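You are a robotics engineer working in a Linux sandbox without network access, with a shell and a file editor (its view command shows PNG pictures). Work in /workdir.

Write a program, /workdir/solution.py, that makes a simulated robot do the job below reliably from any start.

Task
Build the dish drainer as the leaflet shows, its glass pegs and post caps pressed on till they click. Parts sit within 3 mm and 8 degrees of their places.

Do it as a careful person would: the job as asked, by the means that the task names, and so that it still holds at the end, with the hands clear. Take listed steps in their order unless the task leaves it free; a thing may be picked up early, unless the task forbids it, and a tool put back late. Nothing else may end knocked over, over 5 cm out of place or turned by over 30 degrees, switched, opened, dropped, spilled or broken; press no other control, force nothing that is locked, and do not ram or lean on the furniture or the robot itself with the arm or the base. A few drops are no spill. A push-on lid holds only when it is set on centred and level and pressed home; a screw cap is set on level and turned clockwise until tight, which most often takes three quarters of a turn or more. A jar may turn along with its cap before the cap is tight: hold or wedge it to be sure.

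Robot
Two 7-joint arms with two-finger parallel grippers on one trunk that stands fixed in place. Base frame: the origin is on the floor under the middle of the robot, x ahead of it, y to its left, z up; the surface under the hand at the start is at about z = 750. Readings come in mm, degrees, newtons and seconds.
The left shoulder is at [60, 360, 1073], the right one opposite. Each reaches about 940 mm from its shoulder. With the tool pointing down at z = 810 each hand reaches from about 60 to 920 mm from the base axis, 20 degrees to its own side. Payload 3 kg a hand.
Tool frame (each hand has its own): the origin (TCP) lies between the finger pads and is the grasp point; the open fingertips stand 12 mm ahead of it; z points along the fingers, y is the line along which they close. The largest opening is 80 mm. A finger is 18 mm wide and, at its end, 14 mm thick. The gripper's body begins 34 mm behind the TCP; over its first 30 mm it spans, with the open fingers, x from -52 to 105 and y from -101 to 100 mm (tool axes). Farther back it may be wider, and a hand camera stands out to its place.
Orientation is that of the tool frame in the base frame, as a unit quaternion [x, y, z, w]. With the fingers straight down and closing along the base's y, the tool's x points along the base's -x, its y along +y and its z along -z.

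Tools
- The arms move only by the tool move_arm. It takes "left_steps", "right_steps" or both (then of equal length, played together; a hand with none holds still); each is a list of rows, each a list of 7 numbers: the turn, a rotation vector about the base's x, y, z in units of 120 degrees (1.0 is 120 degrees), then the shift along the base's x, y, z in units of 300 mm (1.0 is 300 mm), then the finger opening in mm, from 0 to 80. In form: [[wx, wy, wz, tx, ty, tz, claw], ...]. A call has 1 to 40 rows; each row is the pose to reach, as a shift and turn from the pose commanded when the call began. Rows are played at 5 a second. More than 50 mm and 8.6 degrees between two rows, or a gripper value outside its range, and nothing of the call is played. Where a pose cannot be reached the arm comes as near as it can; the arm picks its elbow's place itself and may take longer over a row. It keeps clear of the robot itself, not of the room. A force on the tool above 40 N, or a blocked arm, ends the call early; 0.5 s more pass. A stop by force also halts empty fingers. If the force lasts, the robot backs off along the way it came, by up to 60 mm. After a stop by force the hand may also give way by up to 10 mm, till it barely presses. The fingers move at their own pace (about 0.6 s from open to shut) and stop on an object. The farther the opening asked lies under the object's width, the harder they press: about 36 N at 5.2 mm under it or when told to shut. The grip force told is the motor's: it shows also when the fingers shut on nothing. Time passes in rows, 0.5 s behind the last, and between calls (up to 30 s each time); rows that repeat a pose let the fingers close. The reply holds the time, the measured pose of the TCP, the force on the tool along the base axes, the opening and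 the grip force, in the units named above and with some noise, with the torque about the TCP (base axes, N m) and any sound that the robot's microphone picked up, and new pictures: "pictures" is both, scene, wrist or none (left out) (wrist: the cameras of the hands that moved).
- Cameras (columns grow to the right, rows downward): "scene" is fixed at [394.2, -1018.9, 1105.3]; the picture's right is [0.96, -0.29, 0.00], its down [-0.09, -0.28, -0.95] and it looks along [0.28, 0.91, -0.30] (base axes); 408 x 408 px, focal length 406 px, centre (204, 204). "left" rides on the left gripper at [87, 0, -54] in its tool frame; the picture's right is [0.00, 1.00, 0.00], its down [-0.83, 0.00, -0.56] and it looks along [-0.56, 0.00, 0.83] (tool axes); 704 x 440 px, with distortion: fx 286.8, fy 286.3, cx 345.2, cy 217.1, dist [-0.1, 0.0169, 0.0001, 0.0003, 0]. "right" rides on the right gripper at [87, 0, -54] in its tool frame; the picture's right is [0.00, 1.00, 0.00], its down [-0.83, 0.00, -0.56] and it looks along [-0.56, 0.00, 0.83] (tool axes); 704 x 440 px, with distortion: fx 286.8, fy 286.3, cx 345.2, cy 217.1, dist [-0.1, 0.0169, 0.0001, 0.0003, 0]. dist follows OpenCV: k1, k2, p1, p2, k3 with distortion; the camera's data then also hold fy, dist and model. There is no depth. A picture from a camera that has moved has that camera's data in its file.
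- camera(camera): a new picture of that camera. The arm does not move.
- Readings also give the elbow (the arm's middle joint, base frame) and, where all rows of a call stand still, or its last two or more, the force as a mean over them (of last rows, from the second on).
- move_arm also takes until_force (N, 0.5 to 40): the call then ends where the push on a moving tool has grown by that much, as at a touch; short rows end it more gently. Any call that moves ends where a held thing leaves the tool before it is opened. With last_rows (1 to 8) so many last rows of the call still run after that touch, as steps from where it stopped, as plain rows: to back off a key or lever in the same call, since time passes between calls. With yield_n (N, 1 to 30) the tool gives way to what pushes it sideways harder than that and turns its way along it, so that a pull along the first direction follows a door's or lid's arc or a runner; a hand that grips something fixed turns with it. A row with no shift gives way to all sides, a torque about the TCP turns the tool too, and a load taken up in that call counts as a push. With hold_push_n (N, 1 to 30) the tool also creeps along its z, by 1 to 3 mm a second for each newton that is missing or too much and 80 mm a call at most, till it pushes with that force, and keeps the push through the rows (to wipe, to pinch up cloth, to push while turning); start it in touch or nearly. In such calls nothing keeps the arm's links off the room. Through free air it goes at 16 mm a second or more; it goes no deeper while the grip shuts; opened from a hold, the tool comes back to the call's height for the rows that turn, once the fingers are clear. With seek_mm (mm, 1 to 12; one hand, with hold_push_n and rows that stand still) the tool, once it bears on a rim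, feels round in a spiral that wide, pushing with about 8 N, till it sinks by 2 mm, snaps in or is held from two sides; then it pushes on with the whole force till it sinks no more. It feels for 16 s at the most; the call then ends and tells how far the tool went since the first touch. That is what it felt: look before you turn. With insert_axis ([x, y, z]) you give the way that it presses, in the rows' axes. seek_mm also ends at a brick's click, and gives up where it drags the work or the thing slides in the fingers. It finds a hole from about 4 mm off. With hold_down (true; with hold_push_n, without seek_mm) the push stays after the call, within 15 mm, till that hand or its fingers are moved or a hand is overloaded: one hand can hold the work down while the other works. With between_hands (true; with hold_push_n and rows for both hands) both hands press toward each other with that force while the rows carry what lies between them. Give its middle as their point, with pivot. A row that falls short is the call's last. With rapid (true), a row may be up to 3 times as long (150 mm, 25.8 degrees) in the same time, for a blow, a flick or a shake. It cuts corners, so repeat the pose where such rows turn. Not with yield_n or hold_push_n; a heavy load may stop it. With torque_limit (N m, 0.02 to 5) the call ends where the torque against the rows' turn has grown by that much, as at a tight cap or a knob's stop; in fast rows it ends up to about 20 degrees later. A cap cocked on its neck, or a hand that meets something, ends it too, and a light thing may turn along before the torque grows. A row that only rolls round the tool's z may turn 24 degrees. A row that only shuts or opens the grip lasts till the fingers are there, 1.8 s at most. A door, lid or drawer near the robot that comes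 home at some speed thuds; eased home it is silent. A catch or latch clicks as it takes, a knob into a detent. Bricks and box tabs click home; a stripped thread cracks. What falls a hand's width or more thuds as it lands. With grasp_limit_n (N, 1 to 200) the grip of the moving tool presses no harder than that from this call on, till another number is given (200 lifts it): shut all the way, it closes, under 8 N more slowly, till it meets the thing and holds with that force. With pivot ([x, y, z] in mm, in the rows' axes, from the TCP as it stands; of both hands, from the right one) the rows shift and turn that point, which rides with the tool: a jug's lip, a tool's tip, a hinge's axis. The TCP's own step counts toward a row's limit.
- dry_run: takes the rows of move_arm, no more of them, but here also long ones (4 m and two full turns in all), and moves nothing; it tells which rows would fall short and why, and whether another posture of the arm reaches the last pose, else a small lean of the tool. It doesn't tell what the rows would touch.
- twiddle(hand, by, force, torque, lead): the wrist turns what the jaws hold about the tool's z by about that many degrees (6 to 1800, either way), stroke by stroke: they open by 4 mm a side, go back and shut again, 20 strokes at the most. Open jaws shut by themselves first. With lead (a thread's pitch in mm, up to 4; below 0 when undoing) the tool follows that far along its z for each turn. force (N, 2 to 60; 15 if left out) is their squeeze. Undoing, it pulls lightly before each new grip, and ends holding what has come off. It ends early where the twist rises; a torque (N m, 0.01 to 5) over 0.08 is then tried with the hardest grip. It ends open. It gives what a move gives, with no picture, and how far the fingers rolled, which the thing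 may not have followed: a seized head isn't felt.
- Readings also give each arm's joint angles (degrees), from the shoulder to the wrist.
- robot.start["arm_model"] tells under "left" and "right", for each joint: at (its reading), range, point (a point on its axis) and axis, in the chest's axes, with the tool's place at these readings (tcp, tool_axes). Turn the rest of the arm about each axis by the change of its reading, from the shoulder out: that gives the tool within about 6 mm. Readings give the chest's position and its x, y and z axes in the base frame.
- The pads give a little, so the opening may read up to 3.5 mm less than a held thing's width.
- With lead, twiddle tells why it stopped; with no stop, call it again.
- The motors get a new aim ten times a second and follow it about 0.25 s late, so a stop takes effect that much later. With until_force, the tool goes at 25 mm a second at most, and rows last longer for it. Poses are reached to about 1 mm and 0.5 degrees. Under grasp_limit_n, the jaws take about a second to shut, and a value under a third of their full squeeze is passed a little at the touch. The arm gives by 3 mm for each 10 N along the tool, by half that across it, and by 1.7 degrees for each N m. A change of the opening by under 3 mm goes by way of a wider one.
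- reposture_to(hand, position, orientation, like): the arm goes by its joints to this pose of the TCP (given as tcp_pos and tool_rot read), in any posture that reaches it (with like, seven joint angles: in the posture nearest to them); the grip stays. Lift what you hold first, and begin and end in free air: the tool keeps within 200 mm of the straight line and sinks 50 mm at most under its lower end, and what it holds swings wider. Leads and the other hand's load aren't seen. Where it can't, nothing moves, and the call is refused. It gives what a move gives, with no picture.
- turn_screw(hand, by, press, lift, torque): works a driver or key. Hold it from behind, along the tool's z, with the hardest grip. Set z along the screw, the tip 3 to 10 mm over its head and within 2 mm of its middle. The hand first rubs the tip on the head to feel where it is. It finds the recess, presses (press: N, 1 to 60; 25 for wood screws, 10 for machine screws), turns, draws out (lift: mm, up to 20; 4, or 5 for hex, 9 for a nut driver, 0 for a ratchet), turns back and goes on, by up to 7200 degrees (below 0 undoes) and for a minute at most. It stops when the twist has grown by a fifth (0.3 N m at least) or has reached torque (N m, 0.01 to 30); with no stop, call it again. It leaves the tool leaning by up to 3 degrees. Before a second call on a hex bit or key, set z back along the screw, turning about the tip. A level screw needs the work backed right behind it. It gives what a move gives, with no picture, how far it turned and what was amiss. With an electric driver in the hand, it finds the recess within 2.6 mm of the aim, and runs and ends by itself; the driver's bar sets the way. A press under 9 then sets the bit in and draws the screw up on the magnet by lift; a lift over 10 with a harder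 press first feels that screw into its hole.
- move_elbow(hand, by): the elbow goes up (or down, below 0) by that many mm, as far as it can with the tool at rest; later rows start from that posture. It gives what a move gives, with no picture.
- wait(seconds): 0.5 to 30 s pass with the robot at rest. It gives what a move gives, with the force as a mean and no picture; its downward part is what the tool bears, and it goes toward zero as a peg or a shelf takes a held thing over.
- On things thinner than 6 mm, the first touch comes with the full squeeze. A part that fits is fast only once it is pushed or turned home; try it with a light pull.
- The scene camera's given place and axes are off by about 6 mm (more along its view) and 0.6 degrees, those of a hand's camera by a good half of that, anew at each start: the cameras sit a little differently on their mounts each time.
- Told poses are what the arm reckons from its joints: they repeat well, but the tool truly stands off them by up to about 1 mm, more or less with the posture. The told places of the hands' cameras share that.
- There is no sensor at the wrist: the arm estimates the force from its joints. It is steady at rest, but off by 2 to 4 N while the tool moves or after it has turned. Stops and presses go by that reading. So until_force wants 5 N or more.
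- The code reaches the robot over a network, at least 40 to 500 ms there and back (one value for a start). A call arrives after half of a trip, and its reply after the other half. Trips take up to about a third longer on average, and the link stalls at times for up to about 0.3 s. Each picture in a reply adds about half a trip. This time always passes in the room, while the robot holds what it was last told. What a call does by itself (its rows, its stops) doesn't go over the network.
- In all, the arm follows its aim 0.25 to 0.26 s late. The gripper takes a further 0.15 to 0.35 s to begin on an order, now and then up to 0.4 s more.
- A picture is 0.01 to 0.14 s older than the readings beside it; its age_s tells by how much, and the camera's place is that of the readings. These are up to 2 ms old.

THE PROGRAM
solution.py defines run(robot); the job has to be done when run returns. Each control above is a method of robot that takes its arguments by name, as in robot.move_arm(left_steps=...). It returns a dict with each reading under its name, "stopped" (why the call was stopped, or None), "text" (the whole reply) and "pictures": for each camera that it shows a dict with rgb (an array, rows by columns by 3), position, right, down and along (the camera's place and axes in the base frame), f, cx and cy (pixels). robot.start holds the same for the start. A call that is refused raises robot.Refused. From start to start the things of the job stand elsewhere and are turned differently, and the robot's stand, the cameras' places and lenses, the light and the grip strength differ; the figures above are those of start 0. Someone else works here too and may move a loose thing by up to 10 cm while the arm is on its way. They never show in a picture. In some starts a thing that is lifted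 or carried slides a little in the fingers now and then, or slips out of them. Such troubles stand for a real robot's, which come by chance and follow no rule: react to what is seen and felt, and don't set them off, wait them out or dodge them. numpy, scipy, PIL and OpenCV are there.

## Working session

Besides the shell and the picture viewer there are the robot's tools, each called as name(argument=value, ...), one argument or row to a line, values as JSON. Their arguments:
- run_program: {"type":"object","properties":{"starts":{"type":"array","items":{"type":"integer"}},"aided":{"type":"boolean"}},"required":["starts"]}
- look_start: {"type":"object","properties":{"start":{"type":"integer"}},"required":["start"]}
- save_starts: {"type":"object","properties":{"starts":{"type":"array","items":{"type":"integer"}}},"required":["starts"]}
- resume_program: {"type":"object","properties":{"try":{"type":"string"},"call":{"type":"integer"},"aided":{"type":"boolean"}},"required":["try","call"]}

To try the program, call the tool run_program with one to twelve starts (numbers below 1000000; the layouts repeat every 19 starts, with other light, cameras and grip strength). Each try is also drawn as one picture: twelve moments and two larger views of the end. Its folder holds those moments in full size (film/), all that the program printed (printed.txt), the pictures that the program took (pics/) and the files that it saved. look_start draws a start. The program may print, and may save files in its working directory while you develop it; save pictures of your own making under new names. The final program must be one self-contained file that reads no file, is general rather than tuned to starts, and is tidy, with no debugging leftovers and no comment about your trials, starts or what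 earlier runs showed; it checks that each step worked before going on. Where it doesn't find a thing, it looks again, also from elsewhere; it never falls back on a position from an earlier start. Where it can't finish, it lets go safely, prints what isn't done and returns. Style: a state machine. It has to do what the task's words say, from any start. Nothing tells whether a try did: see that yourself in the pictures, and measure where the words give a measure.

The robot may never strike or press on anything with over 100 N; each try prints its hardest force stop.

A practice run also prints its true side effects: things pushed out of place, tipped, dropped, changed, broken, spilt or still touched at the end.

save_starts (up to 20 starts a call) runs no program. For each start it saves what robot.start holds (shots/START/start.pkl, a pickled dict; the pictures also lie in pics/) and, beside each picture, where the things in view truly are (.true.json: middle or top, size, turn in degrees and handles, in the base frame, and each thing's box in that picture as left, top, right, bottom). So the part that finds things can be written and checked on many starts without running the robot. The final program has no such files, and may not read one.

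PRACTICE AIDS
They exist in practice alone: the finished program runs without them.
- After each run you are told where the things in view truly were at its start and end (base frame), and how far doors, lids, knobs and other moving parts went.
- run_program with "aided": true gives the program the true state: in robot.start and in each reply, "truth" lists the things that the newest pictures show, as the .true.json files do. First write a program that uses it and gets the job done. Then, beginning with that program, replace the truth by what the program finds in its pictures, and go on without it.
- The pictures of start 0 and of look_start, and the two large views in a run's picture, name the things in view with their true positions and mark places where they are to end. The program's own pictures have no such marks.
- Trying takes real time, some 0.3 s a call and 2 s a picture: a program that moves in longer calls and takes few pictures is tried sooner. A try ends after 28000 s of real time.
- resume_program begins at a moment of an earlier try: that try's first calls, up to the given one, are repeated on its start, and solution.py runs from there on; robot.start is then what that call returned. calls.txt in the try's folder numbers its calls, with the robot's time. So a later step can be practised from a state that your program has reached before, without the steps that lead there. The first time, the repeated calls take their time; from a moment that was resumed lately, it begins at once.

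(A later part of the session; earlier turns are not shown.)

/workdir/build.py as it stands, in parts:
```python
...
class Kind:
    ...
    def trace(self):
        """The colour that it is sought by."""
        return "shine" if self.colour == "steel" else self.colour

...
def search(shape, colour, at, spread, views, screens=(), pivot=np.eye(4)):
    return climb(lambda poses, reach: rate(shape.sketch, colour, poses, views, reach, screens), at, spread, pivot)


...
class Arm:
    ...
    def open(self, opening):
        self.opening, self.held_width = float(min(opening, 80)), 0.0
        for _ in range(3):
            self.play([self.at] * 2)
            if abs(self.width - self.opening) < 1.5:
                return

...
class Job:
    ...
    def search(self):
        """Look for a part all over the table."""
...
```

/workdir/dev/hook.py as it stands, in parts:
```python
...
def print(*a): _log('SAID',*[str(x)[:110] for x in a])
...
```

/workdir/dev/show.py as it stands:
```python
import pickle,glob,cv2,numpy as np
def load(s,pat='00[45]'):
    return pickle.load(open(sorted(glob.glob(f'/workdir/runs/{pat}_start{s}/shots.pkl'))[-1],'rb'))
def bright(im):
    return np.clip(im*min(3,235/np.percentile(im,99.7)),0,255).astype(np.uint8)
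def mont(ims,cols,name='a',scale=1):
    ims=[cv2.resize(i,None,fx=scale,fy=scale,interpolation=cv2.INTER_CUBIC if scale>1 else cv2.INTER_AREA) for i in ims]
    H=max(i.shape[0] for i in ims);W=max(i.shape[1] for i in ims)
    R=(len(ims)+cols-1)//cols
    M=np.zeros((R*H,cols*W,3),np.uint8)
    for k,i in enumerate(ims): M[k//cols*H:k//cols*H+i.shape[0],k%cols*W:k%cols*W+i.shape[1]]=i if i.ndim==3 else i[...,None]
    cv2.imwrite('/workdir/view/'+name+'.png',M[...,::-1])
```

```bash
cd /workdir; grep -n -A8 "inject" runs/019_start145/trace.txt | tail -12 | cut -c1-330; grep "   !" runs/019_start145/log.txt | tail -28 | head -4 | cut -c1-250; cat src/f_arm.py
```

```text
--
387:823.80 inject l 24 [703.7 15.4 970.2] err [-0.2 2.3 -0.2] [-0.3 -0.0 -0.0] F [0.5 0.9 -2.9] w 8.40 q (164 -76 -92 73 -76 92 12)  
388:825.00 inject l 2 [703.5 17.7 970.0] err [0.2 0.1 0.2] [0.0 0.0 0.0] F [0.4 0.5 -2.7] w 14.40 q (164 -76 -92 73 -76 92 11)  ((heard thud))
389:826.40 inject l 4 [703.7 17.8 970.2] err [-0.1 0.0 -0.1] [0.0 0.0 0.0] F [0.5 0.6 -2.7] w 14.40 q (164 -76 -92 73 -76 92 11)  
390-827.10 recover l 1 [703.6 17.8 970.1] err [0.0 0.0 0.0] [0.0 0.0 0.0] F [0.6 0.8 -2.6] w 14.40 q (164 -76 -92 73 -76 92 11)  
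391-828.00 recover l 1 [703.6 17.8 980.0] err [1.3 1.8 0.8] [0.0 0.0 0.5] F [0.4 -0.5 -2.1] w 14.40 q (164 -76 -92 72 -76 93 12)  
392-829.60 recover r 1 [299.4 -380.0 1050.2] err [-0.2 -0.8 -0.2] [-0.0 0.2 -0.0] F [-4.0 1.3 2.8] w 80.00 q (-2 -62 -2 170 -2 72 -3)  
393-831.20 look_round l 7 [668.6 -46.3 1000.6] err [36.2 65.9 -19.9] [1.2 3.4 -44.7] F [0.2 -0.4 -2.0] w 79.60 q (164 -76 -92 72 -76 93 12)  ((left hand out of reach, approached as far as the arm can row 1 (row 1: joint 1 at its end (1 is at the shoulder); short by 13.0 mm and 6.0 degrees)))
394-831.90 recover l 1 [704.9 19.6 980.7] err [0.0 0.0 0.0] [0.0 0.0 0.0] F [0.3 -0.4 -2.0] w 79.60 q (164 -76 -92 72 -76 93 12)  
395-832.70 recover l 1 [704.9 19.6 980.7] err [0.0 0.0 0.0] [0.0 -0.0 0.0] F [0.2 -0.3 -2.1] w 79.60 q (164 -76 -92 72 -76 93 12)  
396-833.50 recover r 1 [299.2 -380.8 1050.0] err [0.0 0.1 0.0] [0.0 0.0 0.0] F [-4.0 1.4 2.5] w 80.00 q (-2 -62 -2 170 -2 72 -3)  
397-834.40 look_round l 7 [668.6 -46.3 1000.6] err [34.1 62.7 -18.7] [1.0 3.2 -41.2] F [0.7 -0.6 -1.8] w 79.60 q (164 -74 -93 73 -74 91 15)  ((left hand out of reach, approached as far as the arm can row 1 (row 1: joint 1 at its end (1 is at the shoulder); short by 8.0 mm and 3.0 degrees)))
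   ! left 481.10 snap stopped in row 11 (left hand): the force on the tool changed by as much as was asked; the commanded pose now lies on the row's lin (590.50 76.60 824.60) 13.00
   ! left 521.60 snap stopped in row 11 (left hand): the force on the tool changed by as much as was asked; the commanded pose now lies on the row's lin (589.80 41.30 824.50) 13.00
   ! left 626.50 thud  (686.70 102.40 971.40) 14.40
   ! left 825.00 thud  (703.80 18.00 970.30) 14.40
# ---------------------------------------------------------------- the arms

DOWN = np.diag([-1.0, 1.0, -1.0])


class Blocked(Exception):
    """A move ended short of its goal."""


class Dropped(Exception):
    """The fingers have lost what they held."""


def tool_pose(position, yaw=0.0, pitch=0.0):
    """At yaw 0 the camera looks ahead; pitch turns it further down."""
    return pose(position, turn((0, 0, yaw)) @ turn((0, pitch, 0)) @ DOWN)


def camera_pose(position, yaw, pitch):
    """The tool's pose that puts its camera at a position."""
    return tool_pose(position, yaw, pitch) @ pose(-Camera.NOMINAL[:3, 3])


def excess(value, easy, limit):
    """A cost that grows from nothing at easy, and is endless beyond the limit."""
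    share = np.maximum((value - easy) / (limit - easy), 0)
    return np.where(share > 1, np.inf, 2 * share ** 2)


class Arm:
    """One arm with its gripper and camera."""

    def __init__(self, robot, side):
        self.robot, self.side, self.sign = robot, side, 1 if side == "left" else -1
        self.shoulder = np.add(robot.start["chest position"], robot.start["arm_model"][side]["point"][0])
        self.rest = tool_pose((300, self.sign * 380, 1050))
        self.ready = tool_pose((510, self.sign * 360, 1010))    # unfolded far enough to turn the tool
        self.camera = Camera()
        self.reply = robot.start
        self.bias = np.eye(4)
        self.opening = 80.0
        self.held_width = 0.0
        self.heard = ""

    def read(self, name):
        return self.reply[f"{self.side}_{name}"]

    @property
    def reading(self):
        return pose(self.read("tcp_pos"), Rotation.from_quat(self.read("tool_rot")).as_matrix())

    @property
    def at(self):
        return self.reading @ self.bias

    @property
    def width(self):
        return self.read("gripper_width")

    @property
    def clicked(self):
        """Whether a catch was heard to take, and not to come undone since."""
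        return max(self.heard.rfind("snap"), self.heard.rfind("click")) > self.heard.rfind("pop")

    @property
    def resting(self):
        return bool(distance(self.at, self.rest) < 20)

    @property
    def bodies(self):
        """The hand and the wrist as (shape, pose)."""
        wrist = Shape()
        for x, y, z in self.posture(self.at[None])[1][0]:
            wrist.cylinder(x, y, z, z + 40, 40)
        return [(HAND, self.at), (finger_shape(self.width), self.at), (wrist, np.eye(4))]

    def span(self, x, y):
        return np.hypot(x - self.shoulder[0], y - self.shoulder[1])

    def posture(self, poses):
        """For each pose of the tool, how awkward it is with the elbow up, and points round the wrist and elbow."""
        z = poses[:, :3, 2]
        head = poses[:, :3, 3] - 207 * z - self.shoulder
        outward = unit(head * [1, 1, 0])
        link = radial = unit(outward - z * dot(outward, z)[:, None])
        for _ in range(8):
            wrist = head - 88 * link
            span, outward = norm(wrist), unit(wrist * [1, 1, 0])
            slope = np.arccos(np.clip((span ** 2 + 392.8 ** 2 - 326.6 ** 2) / (785.6 * span), -1, 1))
            slope = (slope - np.arcsin(wrist[:, 2] / span))[:, None]
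            forearm = np.cos(slope + 0.21) * outward - np.sin(slope + 0.21) * UP
            across = forearm - z * dot(forearm, z)[:, None]
            link = unit(link + unit(across) * np.sign(dot(across, radial))[:, None])
        side, hinge = np.cross(UP, outward), np.cross(link, z)
        bend = np.degrees(np.arctan2(dot(forearm, link), dot(forearm, z)))
        roll = np.degrees(np.arccos(np.clip(dot(side, hinge), -1, 1)))
        twist = -self.sign * np.degrees(np.arctan2(dot(poses[:, :3, 0], hinge), -dot(poses[:, :3, 0], link)))
        cost = (excess(span, 620, 708) + excess(span, 340, 225) + 3 * excess(bend, 25, -22) + excess(roll, 20, 85)
                + excess(np.abs((twist + 225) % 360 - 180), 100, 146)
                + excess(norm((head + self.shoulder)[:, :2] - self.rest[:2, 3] * (1, -1)), 340, 250))
        elbow = wrist - 392.8 * (np.cos(slope) * outward - np.sin(slope) * UP) - 170 * side * dot(z, side)[:, None]
        points = [wrist + self.sign * out * hinge - drop * UP for out in (-135, -60, 0, 65) for drop in (0, 58)]
        points += [head, elbow + 115 * side, (elbow + wrist) / 2 + 75 * side]
        return cost, np.stack(points, 1) + self.shoulder

    def path(self, poses, step=45.0):
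        """Poses no more than a row apart that lead through the given ones, round the way that the wrist allows."""
        keys = []
        for at in poses:
            lean = swing(-UP, at[:3, 2])
            bearing = np.degrees(np.arctan2(*(at[:3, 3] - self.shoulder)[1::-1])) - 45 * self.sign
            yaw = bearing + (heading(lean.T @ at[:3, :3] @ DOWN) - bearing + 180) % 360 - 180
            keys.append(np.r_[at[:3, 3], turn_of(lean), yaw])
        between = []
        for a, b in zip(keys, keys[1:]):
            count = max(norm((b - a)[:3]) / step, (norm((b - a)[3:6]) + abs(b[6] - a[6])) / 8)
            between.extend(np.linspace(a, b, int(count) + 2)[1:])
        return [pose(key[:3], turn(key[3:6]) @ turn((0, 0, key[6])) @ DOWN) for key in between]

    def _steps(self, path):
        start = self.at
        rows = [[*turn_of(at[:3, :3] @ start[:3, :3].T) / 120, *(at - start)[:3, 3] / 300, self.opening] for at in path]
        return {f"{self.side}_steps": np.array(rows).tolist()}

    def _take(self, reply):
        self.reply = reply
        self.heard += str(reply.get("heard", ""))
        if self.held_width and self.width < 2:
            self.held_width = 0.0
            raise Dropped

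    def play(self, path, **options):
        """Send a path; false if it was stopped."""
        for first in range(0, len(path), 22):
            self._take(self.robot.move_arm(**self._steps(path[first:first + 22]), **options))
            if self.reply["stopped"]:
                return False
        return True

    def reaches(self, poses):
        rows = [at for leg in zip([self.at, *poses], poses) for at in self.path(leg)[::-3][::-1]]
        return "fall short" not in self.robot.dry_run(**self._steps(rows))["text"]

    def move(self, *poses, step=45.0):
        for way in (poses, poses[-1:]):
            if not self.play(self.path([self.at, *way], step)):
                raise Blocked(self.reply["stopped"])
            miss = offset(self.at, poses[-1])
            if norm(miss[:3]) < 6 and norm(miss[3:]) < 3:
                return
            if norm(miss[:3]) > 20 or norm(self.read("force")) > 12:
                break
        raise Blocked(f"the {self.side} arm fell short")

    def touch(self, goal, force, step=4.0):
        """Move slowly until the goal or a touch; true at a touch."""
        return not self.play(self.path([self.at, goal], step), until_force=force)

    def wiggle(self, twist):
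        """Bear down lightly and circle, so that a part that stands on a chamfer slides in."""
        low = shifted(self.at, -2.5 * UP)
        phases = np.linspace(0, 4 * np.pi, 19)
        radii = 2.2 * np.sqrt(np.abs(np.sin(phases / 4)))
        self.play([low] + [flat(*low[:3, 3] + radius * np.array([np.cos(phase), np.sin(phase), 0]),
                                twist * np.sin(1.5 * phase)) @ pose(rotation=low[:3, :3])
                           for radius, phase in zip(radii, phases)])

    def settle(self, goal, points=((0, 0, 0),), within=0.5):
        """Correct the pose until points that ride with the tool stand over their places."""
        for _ in range(5):
            if norm((apply(self.at, points) - apply(goal, points)) * [1, 1, 0.5]).max() < within:
                return
            self.play([nudged(self.at, 0.65 * offset(self.at, goal))] * 2)

    def raise_elbow(self):
        """The elbow stays where earlier moves left it; put it back on top."""
        side = unit(np.cross(UP, apply(self.at, (0, 0, -207)) - self.shoulder))
        if abs(dot(side, self.read("elbow") - self.shoulder)) > 35 and abs(dot(side, self.at[:3, 2])) < 0.2:
            self._take(self.robot.move_elbow(hand=self.side, by=200))

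    def unwind(self):
        """Many turns the same way round wind up the shoulder; go back to a posture like the first one."""
        if np.abs(self.read("joint angles"))[[0, 2]].max() > 75:
            self._take(self.robot.reposture_to(hand=self.side, position=self.read("tcp_pos"),
                                               orientation=self.read("tool_rot"),
                                               like=self.robot.start[f"{self.side}_joint angles"]))

    def open(self, opening):
        self.opening, self.held_width = float(min(opening, 80)), 0.0
        for _ in range(3):
            self.play([self.at] * 2)
            if abs(self.width - self.opening) < 1.5:
                return

    def shut(self):
        self.opening = 0.0
        self.play([self.at] * 3)

    def look(self, screens=()):
        self.play([self.at] * 2, pictures="wrist")
        picture = self.reply["pictures"][self.side]
        axes = Rotation.from_matrix(np.transpose([picture[name] for name in ("right", "down", "along")])).as_matrix()
        told = pose(picture["position"], axes) @ inverse(Camera.NOMINAL)
        self.bias = inverse(self.reading) @ pose((told + self.reading)[:3, 3] / 2, told[:3, :3])
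        return View(self.camera, picture, self.at, self.width, screens)
```

```bash
cd /workdir; cat > dev/q1.py <<'E'
import re,glob,sys
for d in sorted(glob.glob('runs/01[679]_*')+glob.glob('runs/02*')):
    Q=[]
    for l in open(d+'/trace.txt'):
        m=re.search(r' q \((.*?)\)',l);w=l.split()
        Q.append((float(w[0]),w[1],w[2],list(map(int,m.group(1).split()))))
    a=max(Q,key=lambda q:abs(q[3][0]));b=max(Q,key=lambda q:abs(q[3][2]))
    if abs(a[3][0])>100 or abs(b[3][2])>110: print(d[5:],a,b[3][2])
E
python dev/q1.py; awk '$3=="l"' runs/019_start145/trace.txt | sed -E 's/ err .* q / /' | awk '$1>640 && $1<826' | grep -E "carry|inspect|grasp|inject" | cut -c1-90; python - <<'E'
import pickle
s=pickle.load(open('/workdir/shots/0/start.pkl','rb'));print(s['arm_model']['left'])
E
```

```text
016_start120 (13.3, 'survey', 'l', [-143, -56, 119, 66, 41, 102, -17]) 126
017_start123 (619.9, 'inspect', 'r', [132, 18, -133, 142, 17, 52, -13]) -133
017_start126 (573.4, 'carry', 'l', [110, 48, -56, 127, -49, 36, -43]) -56
019_start145 (823.8, 'inject', 'l', [164, -76, -92, 73, -76, 92, 12]) -134
019_start147 (2231.9, 'finish', 'r', [-125, 21, 126, 141, -21, 53, 16]) 126
660.20 inspect l 26 [767.4 120.0 846.6] (-3 53 30 78 -31 52 -154)  
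662.60 inspect l 2 [766.9 119.9 846.5] (18 48 1 80 -2 47 -168) {'pictures': 'wrist'} 
663.90 inspect l 3 [750.5 11.3 846.6] (25 55 3 69 -5 53 -159)  
664.90 inspect l 2 [750.8 12.4 847.1] (25 55 3 69 -5 53 -159) {'pictures': 'wrist'} 
667.10 grasp l 2 [750.8 11.3 846.8] (25 55 3 69 -5 53 -159)  
668.70 grasp l 4 [764.5 65.1 805.1] (20 57 3 71 -5 49 -164)  
669.70 grasp l 2 [764.1 65.5 805.1] (20 57 3 71 -5 49 -164) {'pictures': 'wrist'} 
672.30 grasp l 9 [764.5 65.1 770.7] (20 61 3 69 -5 47 -164) {'until_force': 8} 
673.80 grasp l 5 [764.5 65.1 767.2] (20 62 3 68 -5 48 -164) {'until_force': 6} 
675.20 grasp l 3 [764.7 65.0 766.9] (20 62 3 68 -5 47 -164)  
676.80 grasp l 5 [764.7 65.0 791.8] (22 59 2 70 -3 49 -164)  
686.60 carry l 43 [474.6 292.9 813.7] (38 15 -29 147 48 30 26)  
705.80 inspect l 32 [387.3 251.8 821.0] (113 30 -73 161 -39 24 -41)  
706.70 inspect l 2 [387.4 250.8 821.1] (114 31 -73 161 -39 24 -41) {'pictures': 'wrist'} 
708.10 inspect l 3 [482.6 196.8 821.0] (94 36 -58 142 -32 30 -51)  
709.00 inspect l 2 [482.7 196.6 820.0] (94 36 -58 142 -32 29 -51) {'pictures': 'wrist'} 
720.80 grasp l 2 [482.6 196.4 820.3] (94 36 -58 142 -32 29 -51)  
722.30 grasp l 4 [446.8 249.1 792.3] (97 41 -61 151 -37 19 -44)  
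723.20 grasp l 2 [447.2 249.4 792.3] (97 41 -61 151 -37 19 -44) {'pictures': 'wrist'} 
725.40 grasp l 7 [446.8 249.1 767.9] (94 46 -57 149 -35 17 -43) {'until_force': 8} 
726.80 grasp l 4 [446.8 249.1 764.4] (94 46 -56 149 -35 16 -43) {'until_force': 6} 
728.40 grasp l 3 [446.9 248.8 765.0] (94 46 -56 149 -35 16 -43)  
729.90 grasp l 5 [446.8 248.9 790.1] (97 42 -61 151 -36 18 -44)  
734.40 carry l 19 [558.0 284.5 907.1] (126 -41 -122 113 0 74 -129)  
798.70 inspect l 22 [490.7 464.4 939.0] (115 9 -128 147 11 39 -28)  
800.60 inspect l 2 [490.5 464.2 939.2] (115 9 -128 147 11 39 -28) {'pictures': 'wrist'} 
802.60 inspect l 3 [502.9 573.8 939.0] (103 -3 -129 138 -4 40 -29)  
804.40 inspect l 2 [503.4 572.3 939.5] (103 -3 -129 138 -4 41 -29) {'pictures': 'wrist'} 
806.10 grasp l 2 [504.0 573.3 939.8] (103 -3 -128 138 -4 40 -30)  
809.50 grasp l 14 [496.5 519.3 896.3] (108 -6 -129 144 -8 33 -110)  
810.50 grasp l 2 [497.0 519.3 896.2] (108 -6 -129 144 -8 33 -110) {'pictures': 'wrist'} 
813.00 grasp l 9 [496.5 519.3 861.8] (110 -13 -133 144 -20 28 -102) {'until_force': 8} 
814.40 grasp l 4 [496.5 519.3 858.3] (111 -14 -134 144 -21 29 -101) {'until_force': 6} 
816.00 grasp l 3 [496.3 519.6 858.1] (111 -14 -134 144 -21 28 -101)  
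817.60 grasp l 5 [496.3 519.5 883.1] (107 -9 -128 144 -14 31 -106)  
823.80 inject l 24 [703.7 15.4 970.2] (164 -76 -92 73 -76 92 12)  
825.00 inject l 2 [703.5 17.7 970.0] (164 -76 -92 73 -76 92 11)  ((heard thud))
{'at': [12.78, 0.57, 5.63, 126.45, -0.09, 52.97, 18.47], 'range': [[-164.0, 164.0], [-99.0, 99.0], [-164.0, 164.0], [6.0, 174.0], [-164.0, 164.0], [-33.0, 179.0], [-209.0, 119.0]], 'point': [[60.0, 360.0, 0.0], [60.0, 360.0, 0.0], [63.1, 359.3, 316.0], [141.4, 333.3, 315.2], [479.3, 220.6, 149.8], [479.3, 220.6, 149.8], [562.8, 192.8, 42.8]], 'axis': [[0.0, 0.0, -1.0], [0.2212, 0.9752, 0.0], [-0.0098, 0.0022, -1.0], [0.3157, 0.9488, -0.001], [-0.7573, 0.2526, 0.6022], [0.3166, 0.9486, 0.0002], [-0.0001, -0.0002, 1.0]], 'slides': [False, False, False, False, False, False, False], 'tcp': [562.8, 192.8, -57.2], 'tool_axes': [[-1.0, -0.0002, -0.0001], [-0.0002, 1.0, 0.0002], [0.0001, 0.0002, -1.0]]}
```

```bash
cd /workdir; cat dev/off.py | cut -c1-260; cat dev/ed.py
```

```text
import sys,time,glob; sys.path.insert(0,'/workdir/dev')
from show import *
exec(compile(''.join(open(f).read() for f in sorted(glob.glob('/workdir/src/*.py'))),'/workdir/build.py','exec'))
open('/workdir/build.py','w').write(''.join(open(f).read() for f in sorted(glob.glob('/workdir/src/*.py'))))
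np.set_printoptions(precision=2,suppress=True,linewidth=200)
S=[0,1,4,7,8,10,11,12,13,15,16,17,18]
def mkviews(s):
    D=load(s);cams={'left':Camera(),'right':Camera()};vs=[]
    for sh in D['shots']:
        p=sh['pic'];told=pose(p['position'],Rotation.from_matrix(np.array([p['right'],p['down'],p['along']]).T).as_matrix())@inverse(Camera.NOMINAL)
        told[:3,3]=(told[:3,3]+sh['pose'][0])/2
        v=View(cams[sh['hand']],p,told,80);v.rgb=p['rgb'];vs.append(v)
    return D,cams,vs
def draw(v,items,scale=1):
    im=cv2.resize(bright(v.rgb),None,fx=scale,fy=scale,interpolation=cv2.INTER_CUBIC)
    for sh,at in items:
        T=inverse(v.eye)@at;eye=inverse(T)[:3,3];X,Tn,fa=sh.outline(eye);uv,ok=v.project(apply(T,X))
        for p in (uv[ok&fa&~sh.hides(X,eye,-.4)]+.5)*scale-.5:cv2.circle(im,tuple(int(round(x)) for x in p),1,(255,0,0),-1)
    return im[::-1,::-1]
def pp(at): return np.r_[at[:3,3],heading(at),angle(at[:3,2],UP)].round(1)
import os
def survey_data(s,run=None):
    if run is None and s in S:
        D,cams,vs=mkviews(s);return D,cams,vs[:4]+vs[8:12]+vs[4:8]+vs[12:18]
    D=load(s,run or '007');cams={'left':Camera(),'right':Camera()};vs=[]
    for sh in D['shots']:
        v=View(cams[sh['hand']],sh['pic'],sh['tool'],sh['w']);v.rgb=sh['pic']['rgb'];v.tag=sh['tag'];vs.append(v)
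    return D,cams,vs
def calibrated(s,run=None):
    D,cams,vs=survey_data(s,run);f=f'/workdir/dev/cache/cal{s}{run}.pkl'
    if not os.path.exists(f):
        rv,lv,sv=vs[:4],vs[4:8],vs[:8]
        calibrate_on_fingers(cams['right'],rv);calibrate_on_fingers(cams['left'],lv)
        x,y,a=patches(colour_map(sv,'green',762),300,190,1,range(0,180,3))[0]
        c=[search(BASE,None,flat(x,y,750,a+k),(4,4,0,0,0,1.5),sv[2:6]) for k in(0,180)];at=c[rate(BASE,None,c,sv,2).argmax()]
        body=Estimate(at,(5,5,.3,0,0,2));mounts={c:Estimate(c.mount,(2,2,2,.3,.3,.3)) for c in cams.values()}
        adjust([Sighting(v,BASE,body,mount=mounts[v.camera]) for v in sv]+finger_sightings(rv,mounts[cams['right']])+finger_sightings(lv,mounts[cams['left']]))
        pickle.dump(({h:(mounts[c].at,c.wood) for h,c in cams.items()},body.at),open(f,'wb'))
    m,B=pickle.load(open(f,'rb'))
    for h in cams: cams[h].mount,cams[h].wood=m[h]
    return D,cams,vs,B
def ray(v,uv):
    r=cv2.undistortPoints(((np.array(uv,float)-v.centre)/v.focal).reshape(-1,1,2),np.eye(3),np.array(v.distortion))[0,0]
    return v.eye[:3,3],v.eye[:3,:3]@[*r,1]
KN={k.name:k for k in KINDS}
def scene_of(s):
    b,g,t,tr,lf,ps=pickle.load(open(f'/workdir/dev/cache/scene{s}.pkl','rb'));sc=Scene();sc.base,sc.ground,sc.table=b,np.where(g<800,np.minimum(g,775),g),t
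    sc.inland=(ndimage.distance_transform_edt(sc.table)*CELL).astype(np.float32);sc.trays=list(zip((TRAY,RAIL_TRAY),tr));sc.leaflet=[(LEAFLET,lf)];sc.loose=[Part(KN[n],a) for n,a in ps];return sc
class FakeRobot:
    start=pickle.load(open('/workdir/shots/5/start.pkl','rb'))
def arms(): return [Arm(FakeRobot,s) for s in ('left','right')]
def top(sc,marks=()):
    h=sc.relief().layers[0]-750;im=cv2.applyColorMap(np.clip(np.sqrt(np.maximum(h,0))*18,0,255).astype(np.uint8),cv2.COLORMAP_TURBO)[...,::-1].copy()
    im[~np.kron(sc.table,np.ones((2,2),bool))]//=2
    for p,c in [(p.centre,(255,255,255)) for p in sc.stock(CAP)]+[(m,(255,0,255)) for m in marks]:
        cv2.circle(im,tuple(((p[:2]-Relief.ORIGIN)/1.25).astype(int)[::-1].tolist()),12,c,2)
    return im[60:660,60:1120][::-1,::-1]
def loadrun(name):
    f=open(sorted(glob.glob(f'/workdir/runs/{name}/shots.pkl') or glob.glob(f'/workdir/runs/{name}*/shots.pkl'))[-1],'rb');D=dict(shots=[])
    while True:
        try:x=pickle.load(f)
        except Exception:return D
        if 'tag' in x:D['shots'].append(x)
        else:D.update(x)
class Run:
    def __init__(s,name):
        s.D=loadrun(name);s.sh=s.D['shots'];s.cams={h:Camera() for h in ('left','right')}
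        for h,c in s.cams.items(): c.mount,c.wood=s.sh[-1]['state']['cams'][h]
    def view(s,k):
        x=s.sh[k];p=dict(x['pic']);p['rgb']=cv2.imdecode(p['rgb'],1);o,w,_=x['state']['arms']['left' if x['hand']=='right' else 'right']
        v=View(s.cams[x['hand']],p,x['tool'],x['w'],[(HAND,o),(finger_shape(w),o)]);v.rgb=p['rgb'];return v
    def scene(s,k):
        t=s.sh[k]['state'];sc=Scene();sc.base,sc.ground,sc.table=t['base'],s.D['ground'],s.D['table']
        sc.inland=(ndimage.distance_transform_edt(sc.table)*CELL).astype(np.float32);sc.trays=list(zip((TRAY,RAIL_TRAY),t['trays']));sc.leaflet=[(LEAFLET,a) for a in t['leaflet']];sc.loose=[Part(KN[n],a,m,mv) for n,a,m,mv in t['loose']]
        sc.fitted=[(KN[n],dict(STEPS)[KN[n]][i]) for n,i in t['fitted']];return sc
    def plan(s,k): return s.sh[k]['state']['plan']
    def part(s,k,sc): return min(sc.loose,key=lambda q:distance(q.at,s.plan(k)['at']))
    def held(s,k): p=s.plan(k);return s.sh[k]['state']['arms'][p['arm']][0]@inverse(p['grip'])
def crop(v,items,point,half=110,scale=2):
    im=draw(v,items,scale);u=(v.size-1-v.project(apply(inverse(v.eye),point))[0])*scale
    return cv2.getRectSubPix(np.ascontiguousarray(im),(int(2*half*scale),)*2,tuple(map(float,u)))
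def planned(R,k,half=100,scale=1.5):
    p=R.plan(k);kind=KN[p['kind']];return crop(R.view(k),[(kind.shape,p['at'])],Part(kind,p['at']).centre,half,scale)
def surv(n):
    sh,m,B=pickle.load(open(f'/workdir/dev/cache/surv/{n}.pkl','rb'));cams={h:Camera() for h in m};vs=[]
    for h,c in cams.items():c.mount,c.wood=m[h]
    for x in sh:
        rgb=cv2.imdecode(x['pic']['rgb'],1);vs.append(View(cams[x['hand']],dict(x['pic'],rgb=rgb),x['tool'],80));vs[-1].rgb=rgb
    return vs,B
class Case(Run):
    def __init__(s,name):
        s.f=f'/workdir/dev/cache/{"cases" if name[-1].isdigit() else "rods"}/{name}.pkl';s.c=c=pickle.load(open(s.f,'rb'));s.D=c['D'];s.sh=s.D['shots'];s.cams={h:Camera() for h in ('left','right')}
        for h,cam in s.cams.items(): cam.mount,cam.wood=s.sh[-1]['state']['cams'][h]
        s.kind,s.spot=KN[c['kind']],c['spot'];s.true=None if c['true'] is None else Part(s.kind,c['true']);s.sc=s.scene(0);s.vs=[s.view(i) for i in range(len(s.sh)-1)];s.sc.track_base(s.vs)
    def label(s,at): s.c['true']=at;pickle.dump(s.c,open(s.f,'wb'))
def ps(p): return p and f'{p.centre.round().astype(int).tolist()} t{p.tilt:.0f} {p.merit:.2f}'.replace(', ',',')
def sub(f,a,b):
    f='/workdir/'+f;s=open(f).read();assert s.count(a)==1,(f,a,s.count(a));open(f,'w').write(s.replace(a,b))
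def span(f,a,b,new):
    f='/workdir/'+f;s=open(f).read();i=s.index(a);j=s.index(b,i+1) if b else len(s);open(f,'w').write(s[:i]+new+s[j:])
```

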